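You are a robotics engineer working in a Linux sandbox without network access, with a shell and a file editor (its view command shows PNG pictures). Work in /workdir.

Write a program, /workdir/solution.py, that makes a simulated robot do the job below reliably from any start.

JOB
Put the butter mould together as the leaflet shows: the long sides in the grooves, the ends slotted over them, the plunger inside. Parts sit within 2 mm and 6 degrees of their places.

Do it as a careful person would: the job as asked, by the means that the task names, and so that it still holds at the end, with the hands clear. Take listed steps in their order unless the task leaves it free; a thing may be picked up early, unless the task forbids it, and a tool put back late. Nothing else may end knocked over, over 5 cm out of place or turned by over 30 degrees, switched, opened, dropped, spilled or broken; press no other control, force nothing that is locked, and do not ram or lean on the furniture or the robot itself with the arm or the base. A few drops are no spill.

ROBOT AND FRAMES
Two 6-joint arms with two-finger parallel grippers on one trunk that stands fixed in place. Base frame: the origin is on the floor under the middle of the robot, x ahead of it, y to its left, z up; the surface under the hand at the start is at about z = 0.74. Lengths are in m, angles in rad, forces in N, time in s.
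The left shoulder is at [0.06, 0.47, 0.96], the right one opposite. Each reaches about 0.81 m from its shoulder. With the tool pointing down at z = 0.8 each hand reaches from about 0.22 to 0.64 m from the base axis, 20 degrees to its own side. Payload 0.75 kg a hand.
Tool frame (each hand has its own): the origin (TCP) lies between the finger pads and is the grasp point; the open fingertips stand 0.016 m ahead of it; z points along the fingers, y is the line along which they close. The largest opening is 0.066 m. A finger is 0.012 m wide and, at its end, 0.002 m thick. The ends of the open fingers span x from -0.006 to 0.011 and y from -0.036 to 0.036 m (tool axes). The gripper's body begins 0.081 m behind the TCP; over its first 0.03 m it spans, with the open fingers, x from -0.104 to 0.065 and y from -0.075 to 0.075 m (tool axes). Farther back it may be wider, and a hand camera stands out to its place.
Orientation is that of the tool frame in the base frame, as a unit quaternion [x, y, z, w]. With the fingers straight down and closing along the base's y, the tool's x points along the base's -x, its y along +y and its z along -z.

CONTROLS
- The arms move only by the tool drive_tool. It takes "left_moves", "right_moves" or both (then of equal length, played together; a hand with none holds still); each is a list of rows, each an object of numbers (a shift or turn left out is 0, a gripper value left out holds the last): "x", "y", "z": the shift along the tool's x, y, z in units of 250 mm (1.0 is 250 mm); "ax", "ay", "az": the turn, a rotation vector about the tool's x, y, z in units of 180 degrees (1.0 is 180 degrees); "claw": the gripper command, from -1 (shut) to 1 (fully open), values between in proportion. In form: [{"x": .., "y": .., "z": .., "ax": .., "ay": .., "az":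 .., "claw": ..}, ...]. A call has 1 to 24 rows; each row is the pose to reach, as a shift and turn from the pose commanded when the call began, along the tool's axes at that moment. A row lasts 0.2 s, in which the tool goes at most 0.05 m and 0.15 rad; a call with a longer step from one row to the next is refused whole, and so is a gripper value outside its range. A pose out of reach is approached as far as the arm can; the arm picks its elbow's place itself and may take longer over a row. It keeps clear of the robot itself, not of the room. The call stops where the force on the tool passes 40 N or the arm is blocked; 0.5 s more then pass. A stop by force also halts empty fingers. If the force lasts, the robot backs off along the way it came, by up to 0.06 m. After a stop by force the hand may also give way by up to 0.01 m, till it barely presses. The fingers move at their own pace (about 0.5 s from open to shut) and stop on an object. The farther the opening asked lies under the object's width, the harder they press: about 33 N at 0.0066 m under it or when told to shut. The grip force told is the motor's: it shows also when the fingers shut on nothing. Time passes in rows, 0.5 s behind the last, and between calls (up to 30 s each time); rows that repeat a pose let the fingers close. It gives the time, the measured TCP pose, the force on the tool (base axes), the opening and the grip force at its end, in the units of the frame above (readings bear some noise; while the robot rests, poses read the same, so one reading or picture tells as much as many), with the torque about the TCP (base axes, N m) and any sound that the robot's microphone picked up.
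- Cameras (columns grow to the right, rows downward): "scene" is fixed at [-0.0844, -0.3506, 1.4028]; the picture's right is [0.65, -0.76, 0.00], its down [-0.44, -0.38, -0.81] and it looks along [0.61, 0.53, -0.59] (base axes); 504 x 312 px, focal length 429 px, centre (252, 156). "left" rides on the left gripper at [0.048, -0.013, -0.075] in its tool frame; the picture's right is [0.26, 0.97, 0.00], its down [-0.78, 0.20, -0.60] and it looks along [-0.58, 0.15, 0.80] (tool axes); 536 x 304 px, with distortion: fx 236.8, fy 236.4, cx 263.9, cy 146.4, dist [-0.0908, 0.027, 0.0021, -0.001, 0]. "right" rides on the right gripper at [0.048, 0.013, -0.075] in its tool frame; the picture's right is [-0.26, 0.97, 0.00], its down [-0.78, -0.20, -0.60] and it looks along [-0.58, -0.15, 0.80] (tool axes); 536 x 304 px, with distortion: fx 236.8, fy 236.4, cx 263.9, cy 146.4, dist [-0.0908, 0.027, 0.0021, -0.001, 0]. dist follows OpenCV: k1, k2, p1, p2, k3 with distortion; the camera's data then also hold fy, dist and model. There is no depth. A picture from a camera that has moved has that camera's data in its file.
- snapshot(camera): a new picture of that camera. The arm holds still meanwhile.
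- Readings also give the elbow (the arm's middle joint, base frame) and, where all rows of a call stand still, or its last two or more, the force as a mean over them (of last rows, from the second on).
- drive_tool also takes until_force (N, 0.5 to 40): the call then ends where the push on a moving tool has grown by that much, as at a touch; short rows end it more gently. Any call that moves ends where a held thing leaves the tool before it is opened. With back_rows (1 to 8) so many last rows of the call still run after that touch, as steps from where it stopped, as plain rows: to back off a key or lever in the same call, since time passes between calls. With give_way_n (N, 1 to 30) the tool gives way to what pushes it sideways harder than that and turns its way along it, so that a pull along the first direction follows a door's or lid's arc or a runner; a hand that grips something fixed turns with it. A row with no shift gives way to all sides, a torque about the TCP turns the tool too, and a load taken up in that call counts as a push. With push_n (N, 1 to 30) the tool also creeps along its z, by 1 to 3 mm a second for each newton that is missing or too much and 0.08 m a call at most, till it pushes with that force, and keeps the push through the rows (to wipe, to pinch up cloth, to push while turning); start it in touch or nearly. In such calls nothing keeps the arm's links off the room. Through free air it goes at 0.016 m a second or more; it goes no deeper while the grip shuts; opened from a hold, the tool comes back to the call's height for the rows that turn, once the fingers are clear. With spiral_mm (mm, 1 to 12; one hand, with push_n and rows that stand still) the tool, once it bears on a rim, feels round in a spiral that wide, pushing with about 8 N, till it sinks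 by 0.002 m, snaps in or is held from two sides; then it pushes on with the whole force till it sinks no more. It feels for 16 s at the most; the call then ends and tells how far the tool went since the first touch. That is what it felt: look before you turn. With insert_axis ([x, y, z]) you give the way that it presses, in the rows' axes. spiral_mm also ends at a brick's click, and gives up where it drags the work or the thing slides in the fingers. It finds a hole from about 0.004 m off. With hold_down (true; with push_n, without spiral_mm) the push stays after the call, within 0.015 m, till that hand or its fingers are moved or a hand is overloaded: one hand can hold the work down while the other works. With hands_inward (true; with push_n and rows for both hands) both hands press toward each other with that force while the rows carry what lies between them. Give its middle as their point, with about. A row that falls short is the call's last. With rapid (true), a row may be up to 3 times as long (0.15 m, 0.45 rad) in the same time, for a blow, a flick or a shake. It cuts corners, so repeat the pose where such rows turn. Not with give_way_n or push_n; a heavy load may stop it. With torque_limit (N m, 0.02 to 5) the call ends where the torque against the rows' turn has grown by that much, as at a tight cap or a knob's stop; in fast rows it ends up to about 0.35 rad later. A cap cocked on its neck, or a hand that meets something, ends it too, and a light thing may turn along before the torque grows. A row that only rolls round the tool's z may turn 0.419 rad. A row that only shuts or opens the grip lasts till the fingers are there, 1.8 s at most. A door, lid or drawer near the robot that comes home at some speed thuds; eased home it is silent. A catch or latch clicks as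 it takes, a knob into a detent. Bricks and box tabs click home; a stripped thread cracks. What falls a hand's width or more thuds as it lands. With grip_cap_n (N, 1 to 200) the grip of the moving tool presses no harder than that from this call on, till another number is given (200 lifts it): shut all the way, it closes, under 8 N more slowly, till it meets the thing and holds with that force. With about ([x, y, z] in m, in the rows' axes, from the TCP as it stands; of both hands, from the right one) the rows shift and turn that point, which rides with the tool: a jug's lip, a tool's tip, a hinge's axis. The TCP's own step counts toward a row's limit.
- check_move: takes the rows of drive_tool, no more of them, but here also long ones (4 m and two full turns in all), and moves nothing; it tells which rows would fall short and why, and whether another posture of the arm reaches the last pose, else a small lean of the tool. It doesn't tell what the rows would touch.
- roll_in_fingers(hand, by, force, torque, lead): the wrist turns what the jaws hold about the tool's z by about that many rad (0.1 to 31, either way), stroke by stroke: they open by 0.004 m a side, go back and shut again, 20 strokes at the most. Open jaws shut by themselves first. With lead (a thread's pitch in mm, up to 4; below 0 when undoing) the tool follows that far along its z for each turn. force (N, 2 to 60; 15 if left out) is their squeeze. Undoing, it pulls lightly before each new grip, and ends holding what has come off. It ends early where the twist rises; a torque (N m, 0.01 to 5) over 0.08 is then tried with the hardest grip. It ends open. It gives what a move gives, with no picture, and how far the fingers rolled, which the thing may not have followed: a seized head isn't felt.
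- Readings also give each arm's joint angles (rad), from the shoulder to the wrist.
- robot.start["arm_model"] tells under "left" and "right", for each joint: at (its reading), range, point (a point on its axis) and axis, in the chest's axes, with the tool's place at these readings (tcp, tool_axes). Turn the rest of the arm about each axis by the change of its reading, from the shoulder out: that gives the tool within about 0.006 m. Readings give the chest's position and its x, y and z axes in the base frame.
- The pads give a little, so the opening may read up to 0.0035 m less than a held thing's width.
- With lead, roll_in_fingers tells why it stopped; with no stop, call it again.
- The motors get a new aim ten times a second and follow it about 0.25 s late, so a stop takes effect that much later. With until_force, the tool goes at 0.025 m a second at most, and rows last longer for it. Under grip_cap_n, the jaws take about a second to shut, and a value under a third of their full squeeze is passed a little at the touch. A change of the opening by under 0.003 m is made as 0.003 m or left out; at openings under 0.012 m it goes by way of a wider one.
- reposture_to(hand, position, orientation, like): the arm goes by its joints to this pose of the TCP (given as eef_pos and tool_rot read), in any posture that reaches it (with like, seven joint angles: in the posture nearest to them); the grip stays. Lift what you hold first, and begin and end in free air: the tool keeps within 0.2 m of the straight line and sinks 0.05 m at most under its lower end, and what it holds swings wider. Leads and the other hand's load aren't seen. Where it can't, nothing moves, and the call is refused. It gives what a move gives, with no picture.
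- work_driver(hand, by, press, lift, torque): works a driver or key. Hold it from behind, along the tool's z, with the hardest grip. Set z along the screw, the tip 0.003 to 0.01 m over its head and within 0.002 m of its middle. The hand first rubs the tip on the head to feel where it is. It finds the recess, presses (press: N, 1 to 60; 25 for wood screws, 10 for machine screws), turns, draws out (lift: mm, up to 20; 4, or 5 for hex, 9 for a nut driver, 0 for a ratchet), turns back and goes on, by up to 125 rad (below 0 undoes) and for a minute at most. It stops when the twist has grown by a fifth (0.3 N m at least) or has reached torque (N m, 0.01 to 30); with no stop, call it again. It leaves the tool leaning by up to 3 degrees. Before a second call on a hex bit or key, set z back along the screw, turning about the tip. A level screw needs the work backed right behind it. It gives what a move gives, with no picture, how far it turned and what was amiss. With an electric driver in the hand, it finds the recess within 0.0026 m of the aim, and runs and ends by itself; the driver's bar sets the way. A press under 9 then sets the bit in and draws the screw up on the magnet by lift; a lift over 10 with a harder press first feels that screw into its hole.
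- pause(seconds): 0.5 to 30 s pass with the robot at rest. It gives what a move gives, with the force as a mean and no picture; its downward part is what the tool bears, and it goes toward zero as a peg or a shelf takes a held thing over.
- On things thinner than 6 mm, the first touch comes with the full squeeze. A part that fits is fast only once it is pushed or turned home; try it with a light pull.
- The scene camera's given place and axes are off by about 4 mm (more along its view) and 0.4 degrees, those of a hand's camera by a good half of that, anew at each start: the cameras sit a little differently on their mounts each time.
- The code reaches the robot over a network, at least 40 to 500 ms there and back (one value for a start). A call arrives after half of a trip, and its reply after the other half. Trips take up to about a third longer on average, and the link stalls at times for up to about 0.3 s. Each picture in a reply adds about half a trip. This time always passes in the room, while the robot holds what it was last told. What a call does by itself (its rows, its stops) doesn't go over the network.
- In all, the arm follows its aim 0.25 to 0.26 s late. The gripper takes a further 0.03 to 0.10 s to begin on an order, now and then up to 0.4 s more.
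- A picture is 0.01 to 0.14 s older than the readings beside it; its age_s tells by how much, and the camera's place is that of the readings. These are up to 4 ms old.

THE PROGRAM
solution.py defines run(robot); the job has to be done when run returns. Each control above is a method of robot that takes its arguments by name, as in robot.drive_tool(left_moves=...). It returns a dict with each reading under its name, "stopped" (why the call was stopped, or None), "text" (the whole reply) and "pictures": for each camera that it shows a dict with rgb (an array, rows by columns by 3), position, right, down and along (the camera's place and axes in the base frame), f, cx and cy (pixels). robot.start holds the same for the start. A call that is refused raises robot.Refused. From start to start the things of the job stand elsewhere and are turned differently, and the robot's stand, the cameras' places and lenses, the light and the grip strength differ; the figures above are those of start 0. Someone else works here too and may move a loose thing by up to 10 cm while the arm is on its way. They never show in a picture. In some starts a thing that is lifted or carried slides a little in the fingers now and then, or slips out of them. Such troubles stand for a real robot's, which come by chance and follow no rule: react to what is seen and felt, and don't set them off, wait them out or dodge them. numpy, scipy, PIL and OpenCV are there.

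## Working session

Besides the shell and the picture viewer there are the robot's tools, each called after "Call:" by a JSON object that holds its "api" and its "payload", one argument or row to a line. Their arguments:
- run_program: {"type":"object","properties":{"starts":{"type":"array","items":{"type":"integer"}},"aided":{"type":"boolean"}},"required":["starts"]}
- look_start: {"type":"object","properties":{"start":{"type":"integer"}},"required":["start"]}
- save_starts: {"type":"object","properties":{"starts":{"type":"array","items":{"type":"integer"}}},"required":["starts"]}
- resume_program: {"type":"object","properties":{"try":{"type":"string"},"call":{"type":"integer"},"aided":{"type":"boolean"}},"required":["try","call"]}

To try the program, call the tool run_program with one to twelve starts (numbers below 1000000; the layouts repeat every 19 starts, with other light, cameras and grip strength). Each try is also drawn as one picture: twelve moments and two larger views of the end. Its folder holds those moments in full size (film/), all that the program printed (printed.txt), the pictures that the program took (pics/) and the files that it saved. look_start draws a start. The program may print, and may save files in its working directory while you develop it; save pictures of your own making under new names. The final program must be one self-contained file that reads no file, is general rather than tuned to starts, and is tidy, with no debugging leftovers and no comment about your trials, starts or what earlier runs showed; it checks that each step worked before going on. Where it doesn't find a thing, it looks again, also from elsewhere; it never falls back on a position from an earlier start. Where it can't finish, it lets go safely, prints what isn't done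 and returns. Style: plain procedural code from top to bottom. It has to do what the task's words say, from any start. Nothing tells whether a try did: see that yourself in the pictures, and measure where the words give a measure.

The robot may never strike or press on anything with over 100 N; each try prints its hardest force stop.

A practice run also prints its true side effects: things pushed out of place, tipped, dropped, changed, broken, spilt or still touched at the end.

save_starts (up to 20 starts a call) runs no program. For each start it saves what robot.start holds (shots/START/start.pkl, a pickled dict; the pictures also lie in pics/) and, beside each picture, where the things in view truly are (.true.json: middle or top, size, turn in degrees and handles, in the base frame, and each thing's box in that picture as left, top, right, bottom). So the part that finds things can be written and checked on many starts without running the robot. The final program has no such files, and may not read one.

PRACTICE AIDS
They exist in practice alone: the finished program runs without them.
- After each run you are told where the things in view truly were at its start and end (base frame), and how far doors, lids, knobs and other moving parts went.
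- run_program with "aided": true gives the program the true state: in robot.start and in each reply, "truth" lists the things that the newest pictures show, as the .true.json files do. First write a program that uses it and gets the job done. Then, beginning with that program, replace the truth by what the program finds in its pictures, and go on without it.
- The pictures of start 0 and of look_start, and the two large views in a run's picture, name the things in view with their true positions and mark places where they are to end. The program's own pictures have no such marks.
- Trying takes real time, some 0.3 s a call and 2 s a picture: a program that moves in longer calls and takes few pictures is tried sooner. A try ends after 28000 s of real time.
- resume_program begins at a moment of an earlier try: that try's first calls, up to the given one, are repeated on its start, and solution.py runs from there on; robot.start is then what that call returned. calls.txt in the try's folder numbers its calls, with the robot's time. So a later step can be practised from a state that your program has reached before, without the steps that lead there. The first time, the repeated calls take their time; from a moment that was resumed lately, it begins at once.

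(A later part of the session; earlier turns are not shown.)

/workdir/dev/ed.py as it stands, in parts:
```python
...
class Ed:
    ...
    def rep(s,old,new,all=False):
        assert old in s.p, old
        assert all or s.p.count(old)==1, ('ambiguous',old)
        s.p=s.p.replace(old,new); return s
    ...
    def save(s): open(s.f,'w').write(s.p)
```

```bash
cd /workdir && cat dev/build.sh && grep -n "except" src/*.py && cat src/p5.py
```

```text
#!/bin/sh
# build.sh [final | testfile]
cd /workdir
if [ "$1" = final ]; then cat src/p1.py src/p2.py src/p3.py src/p4.py src/p5.py | grep -v '^ *say(' > solution.py
else cat src/p1.py src/p2.py src/p3.py src/p4.py src/p5.py $1 dev/dbg.py > solution.py; fi
python -c "compile(open('solution.py').read(),'s','exec')" && wc -l solution.py
src/p5.py:395:        except (RuntimeError, cell["robot"].Refused) as trouble:


# ---------------------------------------------------------------- putting the mould together

PLACES = {"long": [shift(0, side * GROOVE_Y, BASE_TOP - GROOVE_DEPTH) for side in (1, -1)],
          "end": [shift(side * NOTCH_X, 0, BASE_TOP) @ ACROSS for side in (1, -1)],
          "plunger": [shift(z=BASE_TOP)]}
# How far above its place a part meets what it goes into, and below which height it is caught in there.
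MOUTHS = {"long": GROOVE_DEPTH, "end": 53 * MM, "plunger": 53 * MM}
CAUGHT = {"long": 5 * MM, "end": 48 * MM, "plunger": 45 * MM}
# Between which heights an end's notches and the long sides' notches run into each other.
ENGAGING = (22 * MM, 29.5 * MM)
# How far a part may be out of line before it is lowered: along it, across it, and turned.
ALLOWED = {"long": np.array([0.6 * MM, 0.35 * MM, 0.25 * DEG]), "end": np.array([0.6 * MM, 0.5 * MM, 0.4 * DEG]),
           "plunger": np.array([0.4 * MM, 0.6 * MM, 0.4 * DEG])}
# Between which heights a part is measured again on its way down: an end just before its notches engage.
LOOK_AGAIN = {"long": (0, 0), "end": (29 * MM, 37 * MM), "plunger": (6 * MM, 13 * MM)}
APPROACH = [((60 * MM, 70 * MM, travel), (50 * MM, 20 * MM, settle)),
            ((130 * MM, 50 * MM, travel), (40 * MM, 22 * MM, settle))]
# The aim for one attempt after the other: along the part, outward from the shoulder, and across it. A long side
# that rests on its groove's far end tips and so shows it; one that doesn't tip is aimed farther out.
AROUND = MM * np.array([(0, 0), (0, 1), (0, -1), (1, 0), (-1, 0), (0, 2), (0, -2), (0, 0)])
AIMS = {"long": MM * np.array([(0.9, 0), (1.4, 0.4), (1.4, -0.4), (2.3, 0), (0.3, 0.5), (0.3, -0.5), (2.3, 0.6),
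                               (2.3, -0.6)]),
        "end": 1.5 * AROUND, "plunger": 0.5 * AROUND}


def base_in_reach(arm, pose, spare=0.0):
    """Whether the arm reaches all the places straight down, with the base at this pose."""
    away = pose[:3, 3] - SHOULDER[arm["hand"]]
    pose = shift(*spare * away[:2] / norm(away[:2])) @ pose
    return all(reaches(arm, facing(arm, pose @ place) @ GRIPS[kind] @ POINT_DOWN, MOUTHS[kind] + 45 * MM)
               for kind in PLACES for place in PLACES[kind])


def bring_base(cell):
    """Draws the base nearer, till the left hand can work all over it."""
    left = cell["arms"]["left"]
    free_hands(cell)
    drag(cell, left, "base", lambda pose: base_in_reach(left, pose, 20 * MM), 0.25, 0)
    look_at(cell, left, "base")


def misplacement(place, pose):
    """The shift and turn of a part from its place; both ways round are alike."""
    pose = inv(place) @ pose
    return to_vector(pose if pose[0, 0] > 0 else pose @ HALF_TURN)


def standing_out(kind, off):
    """How far above its place the higher end of a part stands."""
    return off[2] + abs(off[4]) * {"long": LONG_LENGTH, "end": END_LENGTH, "plunger": 0}[kind] / 2


def fitted(cell, kind):
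    return [name for name in things_on(cell, "base") if cell["things"][name]["kind"] == kind]


def place_of(cell, name):
    thing = cell["things"][name]
    return min(PLACES[thing["kind"]], key=lambda place: norm(place[:2, 3] - thing["pose"][:2, 3]))


def held_off_place(cell, name, place):
    return misplacement(pose_of(cell, "base") @ place, pose_of(cell, name))


def measure_work(cell, name, over_mould=True):
    """Measures the base and the part in the left hand in one picture. With the mould behind it, the plunger
    shows too poorly for that."""
    arm, base = cell["arms"]["left"], pose_of(cell, "base")
    view = view_with(cell, arm, name)
    found = sight(cell, arm, view, "base")
    if name != "plunger" or not over_mould:
        check_hold(cell, arm, view, name, fresh=name == "plunger")
    if not found or apart(pose_of(cell, "base"), base)[0] > 15 * MM:
        raise RuntimeError("the base has moved")


def mouth_of(cell, name, place):
    """The place, moved to suit the parts already on the base, and turned the way the left hand gets at it."""
    def middle(kind):
        return np.mean([cell["things"][part]["pose"][:2, 3] for part in fitted(cell, kind)], axis=0)

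    arm, kind = cell["arms"]["left"], cell["things"][name]["kind"]
    if kind != "long":
        place = shift(middle("long" if kind == "end" else "end")[0], middle("long")[1]) @ place
    tool = pose_of(cell, "base") @ place @ grip_on(cell, arm, name)
    return place if toward_shoulder(arm, tool) >= 0 else place @ HALF_TURN


def tool_over(cell, name, mouth, height):
    """Where the left tool has to be for its part to stand so high over the mouth."""
    rise = shift(z=MOUTHS[cell["things"][name]["kind"]] + height)
    return pose_of(cell, "base") @ mouth @ rise @ grip_on(cell, cell["arms"]["left"], name)


def line_up(cell, name, mouth):
    """Brings the held part to rest just over its mouth, again and again till it is well in line."""
    kind = cell["things"][name]["kind"]

    def in_line(slack):
        off = held_off_place(cell, name, mouth)
        return (abs(off[[0, 1, 5]]) < slack * ALLOWED[kind]).all() and norm(off[3:5]) < slack * DEG

    for count in range(12):
        settle(cell["arms"]["left"], tool_over(cell, name, mouth, 2.5 * MM))
        if count == 0 or in_line(1.4 + 0.17 * count):
            measure_work(cell, name)
            say("HOVER", count, held_off_place(cell, name, mouth) / np.repeat([MM, DEG], 3))
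            if in_line(1 + 0.12 * count):
                return


def pace(kind, height):
    """For a part at this height: how far it is lowered in one step, and how far it may trail or drift aside before
    it counts as held up. Bearing down on the engaging notches would push the long sides over."""
    if kind == "end" and ENGAGING[0] < height < ENGAGING[1]:
        return 2 * MM, 3 * MM, 2.5 * MM
    return 4 * MM, 7 * MM if height < CAUGHT[kind] else 3.5 * MM, 5 * MM


def lower_in(cell, name, mouth):
    """Lowers the held part in short steps, steering it, till it is held up."""
    arm, kind = cell["arms"]["left"], cell["things"][name]["kind"]
    off, steered = held_off_place(cell, name, mouth), np.zeros(2)
    aim = off[2]
    while aim > -3 * MM:
        sink, most_lag, most_drift = pace(kind, off[2])
        if off[2] - aim > most_lag or norm(off[:2]) > most_drift:
            break
        if LOOK_AGAIN[kind][0] < off[2] < LOOK_AGAIN[kind][1]:
            measure_work(cell, name)
            off, lag = held_off_place(cell, name, mouth), off[2] - aim
            aim, sink = off[2] - lag, 1.3 * MM if abs(off[:2]).max() > 1.2 * MM else sink
            say("LOOK", off / np.repeat([MM, DEG], 3))
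        steer = np.clip(steered - 0.5 * off[:2] * (abs(off[:2]) > 0.6 * MM), -2 * MM, 2 * MM) - steered
        step = (pose_of(cell, "base") @ mouth)[:3, :3] @ np.r_[steer, -sink]
        move(arm, shift(*step) @ true_tool(arm, "goal"), step=2.5 * MM)
        off, aim, steered = held_off_place(cell, name, mouth), aim - sink, steered + steer
        say("DOWN %.1f" % (aim / MM), off / np.repeat([MM, DEG], 3), steered / MM)
    loosen(cell, arm, "base", 2 * MM, 0.5 * DEG)
    relax(arm)
    measure_work(cell, name)
    say("END", held_off_place(cell, name, mouth) / np.repeat([MM, DEG], 3))


def may_let_go(kind, off):
    """Whether the part is in. An end that is well in line slides home by itself once its notches engage."""
    if kind == "end" and ENGAGING[0] < off[2] < ENGAGING[1]:
        return abs(off[:2]).max() < 1.8 * MM
    return standing_out(kind, off) < {"long": 3, "end": 25, "plunger": 4}[kind] * MM and norm(off[:2]) < 4 * MM


def fit_in(cell, name, place):
    """Puts the part that the left hand holds into its place. If it is held up, the next attempt is aimed a little
    aside; for a long side that has tipped into its groove, toward the end that went in."""
    arm, kind, mouth = cell["arms"]["left"], cell["things"][name]["kind"], mouth_of(cell, name, place)
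    aims = [shift(*aim) for aim in AIMS[kind] * -np.sign(grip_on(cell, arm, name)[0, 0])]
    park(cell["arms"]["right"])
    for attempt in range(len(aims)):
        if attempt == 0 or name == "plunger":
            for back, height, go in APPROACH[name == "plunger"]:
                tool = tool_over(cell, name, mouth, height)
                go(arm, shift(*back * tool[:2, 0]) @ tool)
                measure_work(cell, name, back < 0.1)
        if not sits_well(cell, name) or not reaches(arm, tool_over(cell, name, mouth, 25 * MM)):
            put_down(cell, arm, name)
            raise RuntimeError(f"the {name} can't be put in with this grip")
        line_up(cell, name, mouth @ aims[0])
        lower_in(cell, name, mouth @ aims[0])
        off, pitch = held_off_place(cell, name, place), held_off_place(cell, name, mouth)[4]
        say("SEAT", name, "%.1f" % (standing_out(kind, off) / MM))
        if may_let_go(kind, off):
            put_on(cell, name, "base", pose_of(cell, "base") @ place @ shift(*off[:2]))
            if off[2] > 4 * MM:
                say("NOTE let slide", off / np.repeat([MM, DEG], 3))
                set_fingers(arm, THICK + 4 * MM)
            let_go(arm, WIDTHS[kind][0] + 20 * MM)
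            return
        eased = tool_over(cell, name, mouth, off[2] - MOUTHS[kind] + 4 * MM)
        move(arm, eased, tool_over(cell, name, mouth, 20 * MM), step=4 * MM)
        measure_work(cell, name)
        if kind == "long" and abs(pitch) > 1.2 * DEG:
            mouth = mouth @ shift(np.sign(pitch) * MM)
        else:
            aims.pop(0)
    raise RuntimeError(f"the {name} didn't go in")


def view_mould(cell, swings):
    """Two views of the mould, each with the base's pose in it, fitted by the base's own edges alone."""
    arm, sights = cell["arms"]["left"], []
    spread = spread_of(MM, MM, 0.1 * MM, 0.05 * DEG, 0.05 * DEG, DEG)
    for swing in swings:
        view = view_from_above(cell, arm, pose_of(cell, "base")[:3, 3] + [0, 0, 0.04], 0.21, swing * DEG)
        if sight(cell, arm, view, "base"):
            base = inv(true_camera(arm)) @ pose_of(cell, "base")
            parts = parts_seen(cell, base)
            sights.append((view, fit_edges(view, base_shape([]), base, spread, parts, (4, 4, 3, 2.5))["pose"]))
        if len(sights) == 2:
            return sights
    return lose(cell, "base")


def parts_seen(cell, base, without=None):
    """The parts on the base as (shape, pose in the camera's frame)."""
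    parts = [cell["things"][name] for name in things_on(cell, "base") if name != without]
    return [(SHAPES[part["kind"]], base @ part["pose"]) for part in parts]


def fit_fitted(cell, sights, name, pose):
    """Fits a part near this pose on the base to the views in turn, the plunger by its knob. Gives how well it
    agrees with them, and its pose."""
    kind, scores = cell["things"][name]["kind"], []
    spread = spread_of(1.5 * MM, 1.5 * MM, 3 * MM, np.array([1, 2, 1]) * (0.1 if kind == "plunger" else 1) * DEG)
    for view, base in sights * 2:
        shape = knob_outline(view, base @ pose) if kind == "plunger" else SHAPES[kind]
        others = [(base_shape([]), base)] + parts_seen(cell, base, name)
        fit = fit_edges(view, shape, base @ pose, spread, others, (5, 4, 3, 2.5))
        pose, spread = inv(base) @ fit["pose"], fit["spread"] + spread_of([0.5 * MM] * 3, [0.05 * DEG] * 3)
        scores.append(fit["even"])
    return np.mean(scores[len(sights):]), pose


def gauge(cell, sights, name):
    """Notes how the part sits in its place or, if it is lost, in an empty one. Tells whether it was seen there.
    A board that stands out, and that pressing won't bring home, counts as fallen."""
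    thing = cell["things"][name]
    kind, middle = thing["kind"], shift(*middle_of(SHAPES[thing["kind"]]))
    places = [place_of(cell, name)] if thing["on"] else [place for its, place in empty_places(cell) if its == kind]
    for rise, place in product(np.arange(0, MOUTHS[kind], 6 * MM), places):
        score, pose = fit_fitted(cell, sights, name, place @ shift(z=rise))
        off = misplacement(place @ middle, pose @ middle)
        say("VIEW", name, "rise %.0f" % (rise / MM), "%.2f" % score, off / np.repeat([MM, DEG], 3))
        if score > 0.7 and norm(off[:2]) < 6 * MM:
            high = standing_out(kind, off) > 2.4 * MM
            say("INSPECT", name, off / np.repeat([MM, DEG], 3), "top %.1f" % (standing_out(kind, off) / MM), truth_on_base(cell, name, place))
            if high and (kind == "long" or (kind == "end" and (thing["pinches"] > 1 or off[2] > ENGAGING[0]))):
                say("NOTE high board", name)
                put_on(cell, name, None, pose_of(cell, "base") @ pose, astray=True)
            else:
                pose = shift(z=max(2 * MM - off[2], 0)) @ pose if high else place @ shift(*off[:2])
                put_on(cell, name, "base", pose_of(cell, "base") @ pose)
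            return True
    return False


def inspect(cell):
    """Measures the parts on the base, and looks there for lost ones. Looks again at one that doesn't show."""
    lost = lost_parts(cell)
    names = things_on(cell, "base") + lost
    for swings in ((-85, 85, -45, 45), (-45, 45, -20, 20)):
        if names:
            sights = view_mould(cell, swings)
            names = [name for name in names if not gauge(cell, sights, name) and name not in lost]
    for name in names:
        say("NOTE unseen", name)
        forget(cell, name)


def off_place(cell, name):
    return misplacement(place_of(cell, name), cell["things"][name]["pose"])[:3]


def needs_pinch(cell, name):
    """Whether an end stands out, or an end or the plunger is too far aside. The grooves centre the long sides."""
    thing, off = cell["things"][name], off_place(cell, name)
    aside = norm(off[:2]) > ((0.95 if name == "plunger" else 1.3) + 0.1 * thing["pinches"]) * MM
    return {"long": False, "end": off[2] > MM or (aside and abs(off[1]) > 0.6 * MM), "plunger": aside}[thing["kind"]]


def true_up(cell, name):
    """Pinches an end or the plunger's knob right at its place, which draws it there, and presses it down."""
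    arm, thing, off = cell["arms"]["left"], cell["things"][name], off_place(cell, name)
    place, opening = place_of(cell, name), WIDTHS[thing["kind"]][0] + 14 * MM
    if name == "plunger":
        spot, top = place @ turn("z", np.arctan2(off[0], -off[1])), GRIPS[name]
    else:
        spot, top = place, shift(z=END_HEIGHT + off[2] + 4 * MM)
    grip = plan_grip(arm, pose_of(cell, "base") @ spot, top)
    if grip is None:
        raise RuntimeError(f"the {name} is out of reach")
    say("NOTE true up", name, off / MM)
    thing["pinches"] += 1
    close_in(cell, arm, "base", spot @ grip, opening, 0.3 * MM)
    set_fingers(arm, 0)
    if off[2] > MM:
        move(arm, shift(z=-off[2] - 4 * MM) @ true_tool(arm, "goal"), step=1.5 * MM)
    thing["pose"] = place
    let_go(arm, opening)


def empty_places(cell):
    """The places still to be filled, in the leaflet's order."""
    return [(kind, place) for kind in PLACES for place in PLACES[kind]
            if not any(place_of(cell, name) is place for name in fitted(cell, kind))]


def next_part(cell, kind):
    """Of the loose parts of this kind, the one to take first: one in a hand, one that is off its block and can be
    gripped, the nearer one on the block, and last a fallen one that is hemmed in."""
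    def rank(name):
        holder = cell["things"][name]["on"]
        if holder in cell["arms"]:
            return -1
        locate(cell, holder or name)
        if holder == kind + " rack":
            return min(norm(pose_of(cell, name)[:3, 3] - point) for point in SHOULDER.values())
        return 0 if best_hand(cell, name)[1] is not None else 2

    return min((name for name, thing in cell["things"].items() if thing["kind"] == kind and thing["on"] != "base"),
               key=rank)


def find_missing(cell):
    for name, thing in cell["things"].items():
        if thing["kind"] in PLACES and thing["pose"] is None:
            locate(cell, name)
            say("NOTE found", name, fmt(thing["pose"]))


def in_the_way(cell):
    """What has to come off the base before the work can go on: fallen parts, parts that belong after a missing
    one, and a plunger that hasn't gone down."""
    order, gaps = list(PLACES), empty_places(cell)
    too_soon = [name for kind in order[order.index(gaps[0][0]) + 1:] for name in fitted(cell, kind)] if gaps else []
    stuck = [name for name in fitted(cell, "plunger") if off_place(cell, name)[2] > MM]
    return fallen_on_base(cell) + too_soon + stuck


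def next_step(cell):
    """Mends what the inspection has found amiss, or else puts the next part in. Tells whether there was need."""
    gaps, parts, clutter = empty_places(cell), things_on(cell, "base"), in_the_way(cell)
    askew = [name for kind in PLACES for name in fitted(cell, kind) if needs_pinch(cell, name)]
    if clutter:
        say("NOTE take off", clutter)
        take(cell, max(clutter, key=lambda name: heights(shape_of(cell, name), pose_of(cell, name)).max()))
    elif not gaps and not askew:
        return False
    elif not base_in_reach(cell["arms"]["left"], pose_of(cell, "base"), 0 if parts else 4 * MM):
        bring_base(cell)
    elif askew and not things_on(cell, "left"):
        true_up(cell, askew[0])
    else:
        kind, place = gaps[0]
        name = next_part(cell, kind)
        fetch(cell, name)
        fit_in(cell, name, place)
    return True


def assemble(cell):
    """Takes one step after the other, each followed by an inspection, till all the parts sit well."""
    locate(cell, "base")
    look_at(cell, cell["arms"]["left"], "base")
    for _ in range(30):
        if not things_on(cell, "left"):
            inspect(cell)
        find_missing(cell)
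        if not next_step(cell):
            return
    raise RuntimeError("the parts don't sit well yet")


def recover(cell):
    """Notes what the hands have lost, frees the empty ones, and lifts both clear."""
    reply = cell["robot"].pause(seconds=1)
    for arm in cell["arms"].values():
        take_readings(arm, reply)
        for name in things_on(cell, arm["hand"]):
            if not holds(arm):
                forget(cell, name)
    for arm in sorted(cell["arms"].values(), key=lambda arm: len(things_on(cell, arm["hand"]))):
        if things_on(cell, arm["hand"]):
            relax(arm)
        elif true_tool(arm)[2, 3] < TRAVEL_Z + 30 * MM:
            let_go(arm, min(arm["opening"] + 8 * MM, WIDEST))
        move(arm, raised(true_tool(arm), TRAVEL_Z))
        renew_aim(arm)


def persist(cell, step, attempts):
    """Does the step; after any trouble, recovers and tries again, with empty hands if the trouble is the same as
    before. Tells whether it got through."""
    troubles = []
    for _ in range(attempts):
        try:
            if troubles:
                recover(cell)
            if len(troubles) > 1 and troubles[-1] == troubles[-2]:
                free_hands(cell)
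            step(cell)
            return True
        except (RuntimeError, cell["robot"].Refused) as trouble:
            print("Trouble:", trouble)
            say("TROUBLE", trouble)
            troubles.append(str(trouble))
    return False


def first_look(cell):
    names = ["base", "long rack", "end rack", "plunger"]
    survey(cell, names)
    for name in names:
        locate(cell, name)


def withdraw(cell):
    free_hands(cell)
    for arm in cell["arms"].values():
        park(arm)


def run(robot):
    cell = {"robot": robot, "things": make_things(), "arms": {hand: make_arm(robot, hand) for hand in SHOULDER}}
    persist(cell, first_look, 2)
    done = persist(cell, assemble, 16)
    persist(cell, withdraw, 3)
    if done:
        print("The mould is together.")
    elif empty_places(cell):
        print("Not done. Still to be put in:", ", ".join(kind for kind, _ in empty_places(cell)))
    else:
        print("Not done: the parts are in, but may be more than 2 mm from their places.")
```

```bash
cd /workdir && python - <<'E'
exec(open('/workdir/dev/ed.py').read())
e=Ed('src/p5.py')
e.rep('except (RuntimeError, cell["robot"].Refused) as trouble:','except Exception as trouble:')
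e.save()
E
dev/build.sh final && sed -n 1,620p solution.py
```

```text
1857 solution.py
"""Puts the butter mould together: long sides, ends, plunger.

The parts are found by colour and then measured by fitting their edges in the hand cameras' pictures. The same
measurements calibrate the arms. The left hand does all the fitting; what it can't reach is brought to it first.
Poses are 4x4 matrices in the robot's base frame. A part's frame has its origin in the middle of its underside,
x along its length and z up.
"""
from itertools import combinations, product

import cv2
import numpy as np
from numpy.linalg import inv, norm
from scipy.spatial import cKDTree
from scipy.spatial.transform import Rotation

MM = 0.001
DEG = np.pi / 180
TABLE_Z = 0.74


# ---------------------------------------------------------------- poses

def shift(x=0.0, y=0.0, z=0.0):
    pose = np.eye(4)
    pose[:3, 3] = x, y, z
    return pose


def turn(axis, angle):
    i, j = {"x": (1, 2), "y": (2, 0), "z": (0, 1)}[axis]
    pose = np.eye(4)
    pose[i, i] = pose[j, j] = np.cos(angle)
    pose[j, i] = np.sin(angle)
    pose[i, j] = -pose[j, i]
    return pose


def from_vector(vector):
    """The pose of a shift and a rotation vector."""
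    pose = shift(*vector[:3])
    pose[:3, :3] = Rotation.from_rotvec(vector[3:]).as_matrix()
    return pose


def to_vector(pose):
    return np.r_[pose[:3, 3], Rotation.from_matrix(pose[:3, :3]).as_rotvec()]


def carry(pose, points):
    return points @ pose[:3, :3].T + pose[:3, 3]


def on_table(x, y, yaw):
    return shift(x, y, TABLE_Z) @ turn("z", yaw)


def yaw_of(pose):
    return np.arctan2(pose[1, 0], pose[0, 0])


def wrap(angle, period=2 * np.pi):
    return (angle + period / 2) % period - period / 2


def apart(a, b):
    """Distance and angle between two poses."""
    vector = to_vector(inv(a) @ b)
    return norm(vector[:3]), norm(vector[3:])


def spread_of(*deviations):
    return np.diag(np.square(np.hstack(deviations)))


HALF_TURN = turn("z", np.pi)
ACROSS = turn("z", np.pi / 2)
POINT_DOWN = turn("x", np.pi)


# ---------------------------------------------------------------- shapes of the things

TABLE, WOOD, BLOCK, GROOVE = range(4)
THICK = 10 * MM
BASE_TOP = 22 * MM
GROOVE_Y, GROOVE_WIDTH, GROOVE_LENGTH, GROOVE_DEPTH = 33.1 * MM, 11.1 * MM, 152.5 * MM, 7 * MM
NOTCH_X = 55 * MM
LONG_LENGTH, LONG_HEIGHT = 149.6 * MM, 60 * MM
END_LENGTH, END_HEIGHT = 112 * MM, 52.6 * MM
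PLUNGER_LENGTH, PLUNGER_WIDTH, STEM, KNOB = 99 * MM, 55 * MM, 18 * MM, 29 * MM
RACK_Y, RACK_FLOOR = 28 * MM, 8 * MM


def box(x0, x1, y0, y1, z0, z1):
    return np.array([[x0, y0, z0], [x1, y1, z1]])


def corners(block):
    return np.array([[x, y, z] for x in block[:, 0] for y in block[:, 1] for z in block[:, 2]])


def box_edges(block):
    points = corners(block)
    return [(points[i], points[i + step]) for step in (1, 2, 4) for i in range(8) if not i & step]


def make_shape(edges, boxes, stuff):
    """A shape is points along its edges, for fitting, and boxes of some stuff, for what hides what."""
    points, tangents = [], []
    for a, b in edges:
        count = int(norm(b - a) / (MM if abs(norm(b - a) - THICK) < MM else 2 * MM))
        points += [a + (b - a) * i / count for i in range(1, count)]
        tangents += [(b - a) / norm(b - a)] * max(count - 1, 0)
    return {"points": np.array(points), "tangents": np.array(tangents), "boxes": np.array(boxes),
            "stuff": np.array(stuff)}


def join(*parts):
    """One shape out of (shape, pose) pairs that stand square to each other."""
    return {"points": np.vstack([carry(pose, shape["points"]) for shape, pose in parts]),
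            "tangents": np.vstack([shape["tangents"] @ pose[:3, :3].T for shape, pose in parts]),
            "boxes": np.vstack([np.sort(carry(pose, shape["boxes"]), axis=1) for shape, pose in parts]),
            "stuff": np.concatenate([shape["stuff"] for shape, _ in parts])}


def middle_of(shape):
    return (shape["boxes"][:, 0].min(0) + shape["boxes"][:, 1].max(0)) / 2


def heights(shape, pose):
    return carry(pose, np.vstack([corners(block) for block in shape["boxes"]]))[:, 2]


def resting(shape, turned, height=0.0):
    """The shape's pose when it is turned like this, with its middle over the origin and its foot at the height."""
    return shift(*-carry(turned, middle_of(shape))[:2], height - heights(shape, turned).min()) @ turned


def board_shape(length, height, notch_x, notches_up):
    """A board on its edge, with two chamfered notches."""
    half, gap, lead, floor, neck = length / 2, 5.55 * MM, 7.2 * MM, height - 26.8 * MM, height - 3 * MM
    outline = [(-half, 0), (half, 0), (half, height)]
    for x in (notch_x, -notch_x):
        outline += [(x + lead, height), (x + gap, neck), (x + gap, floor), (x - gap, floor), (x - gap, neck),
                    (x - lead, height)]
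    outline = np.array(outline + [(-half, height)])
    faces = [np.insert(outline, 1, y, axis=1) for y in (-THICK / 2, THICK / 2)]
    edges = [pair for face in faces for pair in zip(face, np.roll(face, 1, axis=0))] + list(zip(*faces))
    spans = [(-half, half, floor)]
    for side, top in ((gap, neck), (lead, height)):
        spans += [(-half, -notch_x - side, top), (side - notch_x, notch_x - side, top), (notch_x + side, half, top)]
    boxes = [box(x0, x1, -THICK / 2, THICK / 2, 0, top) for x0, x1, top in spans]
    shape = make_shape(edges, boxes, [WOOD] * len(boxes))
    return shape if notches_up else join((shape, shift(z=height) @ turn("x", np.pi)))


def base_shape(open_grooves):
    slab = box(-94.3 * MM, 94.3 * MM, -66.8 * MM, 66.8 * MM, 0, BASE_TOP)
    grooves = [box(-GROOVE_LENGTH / 2, GROOVE_LENGTH / 2, y - GROOVE_WIDTH / 2, y + GROOVE_WIDTH / 2,
                   BASE_TOP - MM, BASE_TOP + 0.02 * MM) for y in open_grooves]
    rims = [(a, b) for groove in grooves for a, b in box_edges(groove) if min(a[2], b[2]) > BASE_TOP]
    return make_shape(box_edges(slab) + rims, [slab] + grooves, [WOOD] + [GROOVE] * len(grooves))


def plunger_shape():
    plate = box(-PLUNGER_LENGTH / 2, PLUNGER_LENGTH / 2, -PLUNGER_WIDTH / 2, PLUNGER_WIDTH / 2, 0, THICK)
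    boxes = [plate]
    for radius, z0, z1 in ((STEM / 2, THICK, 67 * MM), (KNOB / 2, 67 * MM, 85 * MM)):
        for a, b in ((0.97, 0.35), (0.73, 0.73), (0.35, 0.97)):
            boxes.append(box(-a * radius, a * radius, -b * radius, b * radius, z0, z1))
    return make_shape(box_edges(plate), boxes, [WOOD] * len(boxes))


def block_shape():
    slab = box(-45 * MM, 45 * MM, -50 * MM, 50 * MM, 0, 20 * MM)
    return make_shape(box_edges(slab), [slab], [BLOCK])


SHAPES = {"long": board_shape(LONG_LENGTH, LONG_HEIGHT, NOTCH_X, True),
          "end": board_shape(END_LENGTH, END_HEIGHT, 33.5 * MM, False),
          "plunger": plunger_shape(),
          "block": block_shape()}

# The plunger's knob, a short cylinder with a domed top, as points on its surface.
KNOB_PROFILE = [(15, 66)] + [(15 * np.cos(angle), 79 + 8.5 * np.sin(angle)) for angle in np.arange(0, 80, 10) * DEG]
KNOB_POINTS = MM * np.array([(radius * np.cos(angle), radius * np.sin(angle), z)
                             for radius, z in KNOB_PROFILE for angle in np.arange(0, 360, 7.5) * DEG])

# One finger as convex hulls in the tool frame, y counted outward from its pad.
FINGER = [MM * np.array(hull) for hull in (
    [(8.3, 0.2, 16.6), (-1.9, 0.1, 15.7), (6, 2, 16), (-5.8, 2.5, 15.9), (-25.2, 6.6, -48.9), (16.4, 23, -28.5),
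     (2.8, 25.8, -24.8), (11.2, 1.3, -22.6)],
    [(17.3, 3.8, -43.8), (25, 6, -45), (27, 7, -52), (-5.6, 7.3, -45.9), (14, 25, -33), (18.1, 25, -34.2),
     (26.9, 25.8, -46.6), (27.2, 26, -52.4), (-13.5, 24.8, -38.4)],
    [(27, 7, -52), (27.7, 25.6, -53.3), (10.4, 3.2, -73.8), (12.5, 29.2, -65.3), (-24.6, 6.3, -50.5),
     (-7.3, 1.5, -71.4)])]
FINGERTIP = 16 * MM
FINGER_POINTS = np.vstack([np.linspace(a, b, 12) for hull in FINGER for a, b in combinations(hull, 2)])
BODY_POINTS = np.vstack([np.linspace(a, b, 25) for a, b in
                         combinations(corners(MM * box(-104, 65, -75, 75, -111, -81)), 2)])


def hand_points(tool, opening):
    fingers = [(FINGER_POINTS + [0, opening / 2, 0]) * [1, side, 1] for side in (1, -1)]
    return carry(tool, np.vstack(fingers + [BODY_POINTS]))


def inside(points, bodies):
    """Which of the points lie in one of the (shape, pose) bodies."""
    hit = np.zeros(len(points), bool)
    for shape, pose in bodies:
        local = carry(inv(pose), points)[:, None]
        hit |= ((local > shape["boxes"][:, 0] - MM) & (local < shape["boxes"][:, 1] + MM)).all(2).any(1)
    return hit


def collides(points, bodies):
    return points[:, 2].min() < TABLE_Z - 2 * MM or inside(points, bodies).any()

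# ---------------------------------------------------------------- pictures

def camera_pose(picture):
    pose = shift(*picture["position"])
    pose[:3, :3] = Rotation.from_matrix(np.array([picture[k] for k in ("right", "down", "along")]).T).as_matrix()
    return pose


def make_view(picture):
    """The picture without distortion, with its colours sorted into table, wood and draining block."""
    rgb = np.asarray(picture["rgb"], np.float32)
    focal, centre = picture["f"], np.array([picture["cx"], picture["cy"]]) - 0.5
    valid = np.ones(rgb.shape[:2], np.float32)
    if "dist" in picture:
        pad = np.array([32, 16])
        old = np.array([[focal, 0, centre[0]], [0, picture["fy"], centre[1]], [0, 0, 1]])
        centre = centre + pad
        new = np.array([[focal, 0, centre[0]], [0, focal, centre[1]], [0, 0, 1]])
        size = (rgb.shape[1] + 2 * int(pad[0]), rgb.shape[0] + 2 * int(pad[1]))
        maps = cv2.initUndistortRectifyMap(old, np.array(picture["dist"], float), None, new, size, cv2.CV_32FC1)
        rgb = np.clip(cv2.remap(rgb, *maps, cv2.INTER_CUBIC, borderMode=cv2.BORDER_REPLICATE), 0, 255)
        valid = cv2.remap(valid, *maps, cv2.INTER_NEAREST)
    smooth = cv2.GaussianBlur(rgb, (0, 0), 0.8) + 4
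    red, green, blue = smooth.transpose(2, 0, 1)
    greenish = (green > 1.02 * red) & (green > 1.1 * blue) & (green > 50)
    table = np.median(smooth[greenish], axis=0) if greenish.sum() > 300 else np.array([112.0, 126.0, 98.0])
    level = np.log(smooth / table).astype(np.float32)
    light, warm, yellow = level.mean(2), level[..., 0] - level[..., 1], level[..., 1] - level[..., 2]
    block = (warm > 0.38) & (warm - 0.6 * yellow > 0.42) & (light < -0.25)
    soft = np.log((cv2.GaussianBlur(rgb, (0, 0), 0.6) + 20) / (table + 16))
    return {"focal": focal, "centre": centre, "valid": valid > 0, "light": light,
            "table": (abs(warm) < 0.11) & (yellow > -0.13) & (light > -1.0),
            "wood": (warm > 0.2) & (yellow > 0.03) & (light > -1.3) & ~block,
            "block": block,
            "linear": ((cv2.GaussianBlur(rgb, (0, 0), 0.5) / table) ** 2.2).astype(np.float32),
            "tones": np.dstack([soft.mean(2), 2.5 * (soft[..., 0] - soft[..., 1]),
                                soft[..., 1] - soft[..., 2]]).astype(np.float32)}


def project(view, points):
    return view["focal"] * points[..., :2] / np.maximum(points[..., 2:], 4 * MM) + view["centre"]


def rays_of(view, pixels):
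    return np.c_[(pixels - view["centre"]) / view["focal"], np.ones(len(pixels))]


def grow(mask, pixels):
    kernel = cv2.getStructuringElement(cv2.MORPH_ELLIPSE, (2 * pixels + 1,) * 2)
    return cv2.dilate(mask.astype(np.uint8), kernel) > 0


def fill_hull(canvas, pixels, value):
    hull = cv2.convexHull(np.round(np.clip(pixels, -4000, 4000) * 8).astype(np.int32))
    cv2.fillConvexPoly(canvas, hull, int(value), shift=3)


def draw_fingers(view, tool, opening, hulls=FINGER):
    """Where the fingers are in the picture; tool is in the camera's frame."""
    canvas = np.zeros(view["valid"].shape, np.uint8)
    for hull in hulls:
        for side in (1, -1):
            fill_hull(canvas, project(view, carry(tool, (hull + [0, opening / 2, 0]) * [1, side, 1])), 1)
    return canvas > 0


def hide_fingers(view, tool, opening, margin=4):
    plain = (view["wood"] & (view["light"] > -0.9)) | (view["table"] & (view["light"] > -0.5))
    fingers = grow(draw_fingers(view, tool, opening), margin) & ~plain
    view["valid"] = view["valid"] & ~grow(cv2.morphologyEx(fingers.astype(np.uint8), cv2.MORPH_OPEN, None), 1)


def find_camera_offset(view, mount, opening):
    """How far the camera sits off its given place, across its view, from where the fingertips show."""
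    dark = cv2.GaussianBlur(np.clip((-0.75 - view["light"]) * 4, -1, 1), (0, 0), 0.7)
    tips = np.arange(dark.shape[0])[:, None] < 0.62 * dark.shape[0]
    near = grow(draw_fingers(view, inv(mount), opening, FINGER[:1]), 25) & tips & view["valid"]

    def misfit(offset):
        mask = draw_fingers(view, inv(mount @ shift(*offset)), opening, FINGER[:2])
        rim = near & grow(~mask, 7)
        return 3 * (norm(offset) / MM) ** 2 + dark[rim & grow(mask, 7) & ~mask].sum() - dark[rim & mask].sum()

    best = np.zeros(2)
    for step, count in ((MM, 6), (0.25 * MM, 3)):
        best = min((best + step * (np.array(cell) - count) for cell in np.ndindex((2 * count + 1,) * 2)), key=misfit)
    return best


def draw_shape(view, shape, pose):
    """The shape's stuff in each pixel; pose is in the camera's frame."""
    canvas = np.zeros(view["valid"].shape, np.uint8)
    for i in np.argsort(shape["stuff"] != BLOCK, kind="stable"):
        points = carry(pose, corners(shape["boxes"][i]))
        if points[:, 2].min() > 10 * MM:
            fill_hull(canvas, project(view, points), shape["stuff"][i])
    return canvas


def knob_outline(view, pose):
    """The plunger as a shape whose only edge is its knob's outline in this view."""
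    pixels = project(view, carry(pose, KNOB_POINTS)).astype(np.float32)
    ring = KNOB_POINTS[cv2.convexHull(pixels, returnPoints=False)[:, 0]]
    tangents = np.roll(ring, -1, axis=0) - np.roll(ring, 1, axis=0)
    return {"points": ring, "tangents": tangents / norm(tangents, axis=1, keepdims=True),
            "boxes": SHAPES["plunger"]["boxes"][:1], "stuff": np.array([WOOD])}


def cast(rays, bodies):
    """Depth, stuff and face of what each ray of the camera meets first among the (shape, pose) bodies."""
    depth, stuff, face = np.full(len(rays), 9.0), np.full(len(rays), TABLE), np.zeros(len(rays), int)
    rows = np.arange(len(rays))
    for number, (shape, pose) in enumerate(bodies):
        way = rays @ pose[:3, :3]
        way[abs(way) < 1e-9] = 1e-9
        steps = (shape["boxes"] - inv(pose)[:3, 3])[:, :, None] / way
        enter, leave = np.minimum(steps[:, 0], steps[:, 1]), np.maximum(steps[:, 0], steps[:, 1]).min(2)
        reach = enter.max(2)
        reach[(reach > leave) | (reach < 0)] = 9.0
        first = reach.argmin(0)
        closer = reach[first, rows] < depth
        depth[closer] = reach[first, rows][closer]
        stuff[closer] = shape["stuff"][first][closer]
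        face[closer] = 1 + 3 * number + enter[first, rows].argmax(1)[closer]
    return depth, stuff, face


# ---------------------------------------------------------------- fitting a shape's edges

# How light, warmth and yellowness change across an edge from one stuff to another.
TONES = {TABLE: np.array([0, 0, 0]), WOOD: np.array([0, 1, 0.2]), BLOCK: np.array([-0.8, 1.1, 0]),
         GROOVE: np.array([-1.2, 0.7, -0.2])}


def edge_normals(view, points, tangents):
    along = project(view, points + 0.1 * MM * tangents) - project(view, points)
    length = norm(along, axis=1)
    return along[:, ::-1] * [1, -1] / (length[:, None] + 1e-12), length * 20


def visible_edges(view, shape, pose, others):
    """The edge points that show, the change of tone expected across each (0 if unknown) and their weights."""
    points = carry(pose, shape["points"])
    pixels = project(view, points)
    height, width = view["valid"].shape
    chosen = np.flatnonzero((points[:, 2] > 0.02) & (pixels > 1).all(1) & (pixels < [width - 2, height - 2]).all(1))
    column, row = np.round(pixels[chosen]).astype(int).T
    chosen = chosen[~grow(~view["valid"], 2)[row, column]]
    bodies = [(shape, pose)] + others
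    chosen = chosen[cast(rays_of(view, pixels[chosen]), bodies)[0] > points[chosen, 2] - 0.7 * MM]
    normals, spacing = edge_normals(view, points[chosen], shape["tangents"][chosen] @ pose[:3, :3].T)
    beside = [cast(rays_of(view, pixels[chosen] + step * normals), bodies) for step in (-3, -0.4, 0.4, 3)]
    stuff, face = np.array([hit[1] for hit in beside]), np.array([hit[2] for hit in beside])
    tones = np.array([TONES[k] for k in range(4)])
    change = tones[stuff[2]] - tones[stuff[1]]
    change /= norm(change, axis=1, keepdims=True) + 1e-9
    outline = stuff[1] != stuff[2]
    crowded = (stuff[0] != stuff[1]) | (stuff[2] != stuff[3])
    creased = (face[0] != face[1]) | (face[2] != face[3])
    weights = np.minimum(spacing / 3, 1) * np.where(outline, 1, 0.5)
    weights *= np.select([crowded | (creased & ~outline), creased], [0.15, 0.35], 1)
    weights *= np.where((stuff[1] == WOOD) | (stuff[2] == WOOD), 1, 0.4)
    return chosen, change, weights


def match_edges(view, pixels, normals, change, reach):
    """How far along its normal each edge point finds an edge in the picture, and how clear that edge is."""
    steps = np.arange(-reach - 3.5, reach + 3.6, 0.5)
    line = pixels[:, None] + steps[:, None] * normals[:, None]
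    sideways = normals[:, None, ::-1] * [1, -1]

    def profile(image):
        spots = [(line + k * sideways).astype(np.float32) for k in (-1, 0, 1)]
        return sum(cv2.remap(image, s[..., 0], s[..., 1], cv2.INTER_LINEAR, borderMode=cv2.BORDER_REPLICATE)
                   for s in spots) / 3

    tones = profile(view["tones"])
    slope = np.roll(tones, -2, 1) - np.roll(tones, 2, 1)
    signed = (slope * change[:, None]).sum(2)
    strength = np.where(change.any(1)[:, None], signed, norm(slope, axis=2))
    strength[profile((~view["valid"]).astype(np.float32)) > 0] = 0
    peaks = (strength >= np.roll(strength, 1, 1)) & (strength > np.roll(strength, -1, 1)) & (abs(steps) <= reach)
    merit = peaks * np.clip(strength, 0, 0.35) * np.exp(-0.5 * (steps / (0.7 * reach)) ** 2)
    rows, best = np.arange(len(pixels)), np.clip(merit.argmax(1), 7, len(steps) - 8)
    # The place itself comes from linear light, in which blur doesn't shift an edge.
    window = best[:, None] + np.arange(-4, 5)
    colours = profile(view["linear"])[rows[:, None], window]
    rise = np.maximum((np.diff(colours, axis=1) * (colours[:, -1:] - colours[:, :1])).sum(2), 0) + 1e-12
    offset = (rise * (steps[window[:, 1:]] - 0.25)).sum(1) / rise.sum(1)
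    return offset, np.clip((strength[rows, best] - 0.04) / 0.1, 0, 1) * (merit.max(1) > 0)


def fit_edges(view, shape, guess, spread, others, reaches=(10, 10, 7, 5, 4, 3, 2.5), start=None):
    """Fits the shape's pose in the camera's frame. spread is the guess's covariance, in the shape's own axes.
    In the result, "match" is the share of edges that agree; in "even" short edges count as much as long ones."""
    pose, prior = guess if start is None else start, inv(spread)
    for step, reach in enumerate(reaches):
        if step % 2 == 0:
            chosen, change, weights = visible_edges(view, shape, pose, others)
            if weights.sum() < 3:
                return {"pose": guess, "support": 0.0, "match": 0.0, "even": 0.0, "spread": spread}
        local = shape["points"][chosen]
        pixels = project(view, carry(pose, local))
        normals, _ = edge_normals(view, carry(pose, local), shape["tangents"][chosen] @ pose[:3, :3].T)
        offset, clear = match_edges(view, pixels, normals, change, reach)
        found = pixels + offset[:, None] * normals
        for _ in range(3):
            points = carry(pose, local)
            error = ((project(view, points) - found) * normals).sum(1)
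            pull = np.c_[normals, -(normals * points[:, :2]).sum(1) / points[:, 2]] * view["focal"] / points[:, 2:]
            pull = pull @ pose[:3, :3]
            jacobian = np.c_[pull, np.cross(local, pull)]
            trust = weights * clear / (1 + (error / (0.22 * reach)) ** 2)
            information = jacobian.T @ (jacobian * trust[:, None]) + prior
            gradient = jacobian.T @ (trust * error) + prior @ to_vector(inv(guess) @ pose)
            pose = pose @ from_vector(-np.linalg.solve(information, gradient))
    agrees = weights * (clear > 0.3) * (abs(error) < np.maximum(1, 0.45 * MM * view["focal"] / points[:, 2]))
    outline = weights * np.where(change.any(1), 1, 0.3)
    direction = abs(shape["tangents"][chosen]).argmax(1)
    even = outline / (np.bincount(direction, outline)[direction] + 5)
    return {"pose": pose, "support": agrees.sum(), "spread": inv(information),
            "match": np.average(agrees > 0, weights=outline), "even": np.average(agrees > 0, weights=even)}


# ---------------------------------------------------------------- finding a shape by its colours

def colour_evidence(view, others):
    """Per stuff, how much each pixel speaks for it. Known wood tells nothing; a known block counts as table."""
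    drawn = np.array([draw_shape(view, shape, pose) for shape, pose in others] + [np.zeros_like(view["valid"])])
    usable, backdrop = view["valid"] & np.isin(drawn, (TABLE, BLOCK)).all(0), (drawn == BLOCK).any(0)
    table, wood, block = (mask * usable.astype(np.float32) for mask in (
        view["table"] | (backdrop & ~view["wood"]), view["wood"], view["block"] & ~backdrop))
    pale = usable * (view["light"] > 0.1) * (1 - wood) * (1 - table)
    dark = usable * (view["light"] < -0.6) * (1 - table)
    return {TABLE: 0.6 * table - wood - block, WOOD: wood - table - pale - 0.4 * block,
            BLOCK: block + 0.3 * (dark - block) - table - pale - 0.4 * wood, GROOVE: dark - table - pale}


def slide_shape(view, evidence, shape, pose, reach):
    """Slides the shape's outline over the picture; gives the best score (1 at most) and its shift in pixels."""
    drawn = draw_shape(view, shape, pose)
    if not drawn.any():
        return -1.0, np.zeros(2)
    border = int(np.clip(7 * MM * view["focal"] / pose[2, 3], 2, 9))
    x, y, width, height = cv2.boundingRect(drawn)
    x, y = x - border, y - border
    width, height = width + 2 * border, height + 2 * border
    drawn = np.pad(drawn, border)[y + border:y + border + height, x + border:x + border + width]
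    total, pad = 0, reach + border
    for stuff, image in evidence.items():
        stencil = (grow(drawn, border) & (drawn == TABLE) if stuff == TABLE else drawn == stuff).astype(np.float32)
        if stencil.any():
            area = np.pad(image.astype(np.float32), pad)[y + border:, x + border:]
            total = total + cv2.matchTemplate(area[:height + 2 * reach, :width + 2 * reach], stencil, cv2.TM_CCORR)
    _, best, _, place = cv2.minMaxLoc(total)
    return best / (0.6 * grow(drawn, border).sum() + 0.4 * np.count_nonzero(drawn)), np.array(place) - reach


def drop_to_height(view, camera, pixels, height):
    rays = rays_of(view, np.atleast_2d(pixels)) @ camera[:3, :3].T
    return camera[:3, 3] + rays * ((height - camera[2, 3]) / np.minimum(rays[:, 2], -0.05))[:, None]


def search_near(view, camera, evidence, shape, seed, yaws, reach):
    """The best (score, pose) of the shape, resting like seed and turned by one of the yaws, near the seed."""
    middle, best = carry(seed, middle_of(shape)), (-1.0, seed)
    for yaw in yaws:
        pose = shift(*middle) @ turn("z", yaw) @ shift(*-middle) @ seed
        score, moved = slide_shape(view, evidence, shape, inv(camera) @ pose, reach)
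        if score > best[0]:
            pixel = project(view, carry(inv(camera), middle)) + moved
            best = (score, shift(*drop_to_height(view, camera, pixel, middle[2])[0] - middle) @ pose)
    return best


def search_table(view, camera, shape, others, rest=np.eye(4)):
    """Likely poses of the shape anywhere on the table, the best first. rest is how it lies there."""
    evidence = colour_evidence(view, others)
    things = (evidence[WOOD] > 0.5) | (evidence[BLOCK] > 0.5)
    things = cv2.morphologyEx(things.astype(np.uint8), cv2.MORPH_OPEN, np.ones((2, 2)))
    rows, columns = np.nonzero(things & grow(view["table"], 6))
    spots = drop_to_height(view, camera, np.c_[columns, rows], TABLE_Z + 0.02)[:, :2]
    spots = spots[(spots > [0.18, -0.6]).all(1) & (spots < [0.85, 0.9]).all(1)]
    seeds = []
    while len(spots) > 15 and len(seeds) < 24:
        sample = spots[::len(spots) // 200 + 1]
        near = norm(sample[:, None] - spots, axis=2) < 0.06
        seeds.append(spots[near[near.sum(1).argmax()]].mean(0))
        spots = spots[norm(spots - seeds[-1], axis=1) > 0.07]
    found = []
    for x, y in seeds:
        seed = on_table(x, y, 0) @ rest
        scale = view["focal"] / norm(seed[:3, 3] - camera[:3, 3])
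        found.append(search_near(view, camera, evidence, shape, seed, np.arange(0, 360, 15) * DEG,
                                 int(0.06 * scale) + 2) + (scale,))
    found = sorted(found, key=lambda item: -item[0])[:4]
    found = [search_near(view, camera, evidence, shape, pose, np.arange(-12, 13, 4) * DEG, int(0.015 * scale) + 2)
             for _, pose, scale in found]
    return sorted(found, key=lambda item: -item[0])



# ---------------------------------------------------------------- the arms

SHOULDER = {"left": np.array([0.06, 0.47, 0.96]), "right": np.array([0.06, -0.47, 0.96])}
UPPER_ARM, FOREARM, HAND = 0.30594, 0.3, 0.2
REACH, WIDEST = 0.59, 66 * MM
TRAVEL_Z = 0.92

# What an arm's readings are off by: each joint's fixed offset, each joint's play (which changes with the posture),
# and the camera's mount. The last six belong to the thing that the arm is measuring itself against.
OFFSET, PLAY, MOUNT, ANCHOR = (slice(i, i + 6) for i in (0, 6, 12, 18))
PLAY_SPREAD = np.array([4, 4, 4, 5, 5, 5]) * 0.001


def tool_at(hand, joints):
    return (shift(*SHOULDER[hand]) @ turn("z", joints[0]) @ turn("y", joints[1]) @ shift(z=UPPER_ARM)
            @ turn("y", joints[2]) @ shift(z=FOREARM) @ turn("z", joints[3]) @ turn("y", joints[4])
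            @ turn("z", joints[5]) @ shift(z=HAND))


def wrist_of(hand, tool):
    return tool[:3, 3] - HAND * tool[:3, 2] - SHOULDER[hand]


def joints_for(hand, tool, reach=0.605):
    """The joint angles for a tool pose; one that is too far out is drawn in level."""
    x, y, z = wrist_of(hand, tool)
    out = min(np.hypot(x, y), np.sqrt(reach ** 2 - z ** 2))
    elbow = np.arccos((out ** 2 + z ** 2 - UPPER_ARM ** 2 - FOREARM ** 2) / (2 * UPPER_ARM * FOREARM))
    shoulder = np.arctan2(out, z) - np.arctan2(FOREARM * np.sin(elbow), UPPER_ARM + FOREARM * np.cos(elbow))
    waist = np.arctan2(y, x)
    rest = inv(turn("z", waist) @ turn("y", shoulder + elbow)) @ tool
    return np.r_[waist, shoulder, elbow, Rotation.from_matrix(rest[:3, :3]).as_euler("ZYZ")]


def read_tool(reply, hand):
    tool = shift(*reply[hand + "_eef_pos"])
    tool[:3, :3] = Rotation.from_quat(reply[hand + "_tool_rot"]).as_matrix()
    return tool


def home_of(robot, hand):
    """A pose up and back on the hand's own side, out of the scene camera's way."""
    shoulder = SHOULDER[hand]
    camera_outside = robot.start["pictures"]["scene"]["position"][1] / shoulder[1] > 1
    swing = -80 * DEG * np.sign(shoulder[1]) * camera_outside
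    return shift(*shoulder) @ turn("z", swing) @ shift(0.27, 0, 0.04) @ HALF_TURN @ POINT_DOWN


def make_arm(robot, hand):
    picture, tool = robot.start["pictures"][hand], read_tool(robot.start, hand)
    joints, opening = joints_for(hand, tool), robot.start[hand + "_grip_width"]
    mount, errors = inv(tool) @ camera_pose(picture), np.zeros(24)
    errors[MOUNT][:2] = find_camera_offset(make_view(picture), mount, opening)
    spread = spread_of([2.5 * DEG] * 6, PLAY_SPREAD, [0.8 * MM, 0.8 * MM, 2 * MM], [0.25 * DEG] * 3, [1] * 6)
    return {"robot": robot, "hand": hand, "mount": mount, "opening": opening, "joints": joints, "goal": joints,
            "aim": joints, "side": np.zeros(6), "trim": np.zeros(6), "miss": np.zeros(6),
            "errors": errors, "spread": spread, "anchor": None, "seen_at": joints, "home": home_of(robot, hand)}


def play_kept(arm, joints):
    """How much of the play in the last picture is still there at these joint angles."""
    return np.exp(-norm(joints - arm["seen_at"]) / 0.6)


def reading_error(arm, joints):
    return arm["errors"][OFFSET] + play_kept(arm, joints) * arm["errors"][PLAY]


def true_tool(arm, which="joints"):
    """Where the tool truly is or, for "goal", where it was last sent."""
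    return tool_at(arm["hand"], arm[which] + reading_error(arm, arm[which]))


def true_mount(arm):
    return arm["mount"] @ from_vector(arm["errors"][MOUNT])


def true_camera(arm):
    return true_tool(arm) @ true_mount(arm)


def goal_for(arm, tool):
    """What the joints have to read for the tool to truly be at this pose."""
    joints = joints_for(arm["hand"], tool, REACH + 3 * MM)
    return joints - reading_error(arm, joints - reading_error(arm, joints))


def trailing(arm, joints):
    """By how much the command has to lead the joints: gravity's sag, and friction against the last motion."""
    out = norm(wrist_of(arm["hand"], tool_at(arm["hand"], joints))[:2])
    sag = np.array([0, -43 * out, -9, 0, 0, 0])
    friction = np.array([4, 25 * out, 7, 2.5, 2.5, 4.5])
    return 0.001 * (sag + friction * arm["side"]) + arm["trim"]


def take_readings(arm, reply):
    arm["joints"] = joints_for(arm["hand"], read_tool(reply, arm["hand"]))
    arm["opening"] = reply[arm["hand"] + "_grip_width"]
    if reply["stopped"]:
        arm["goal"] = arm["aim"] = arm["joints"]
```

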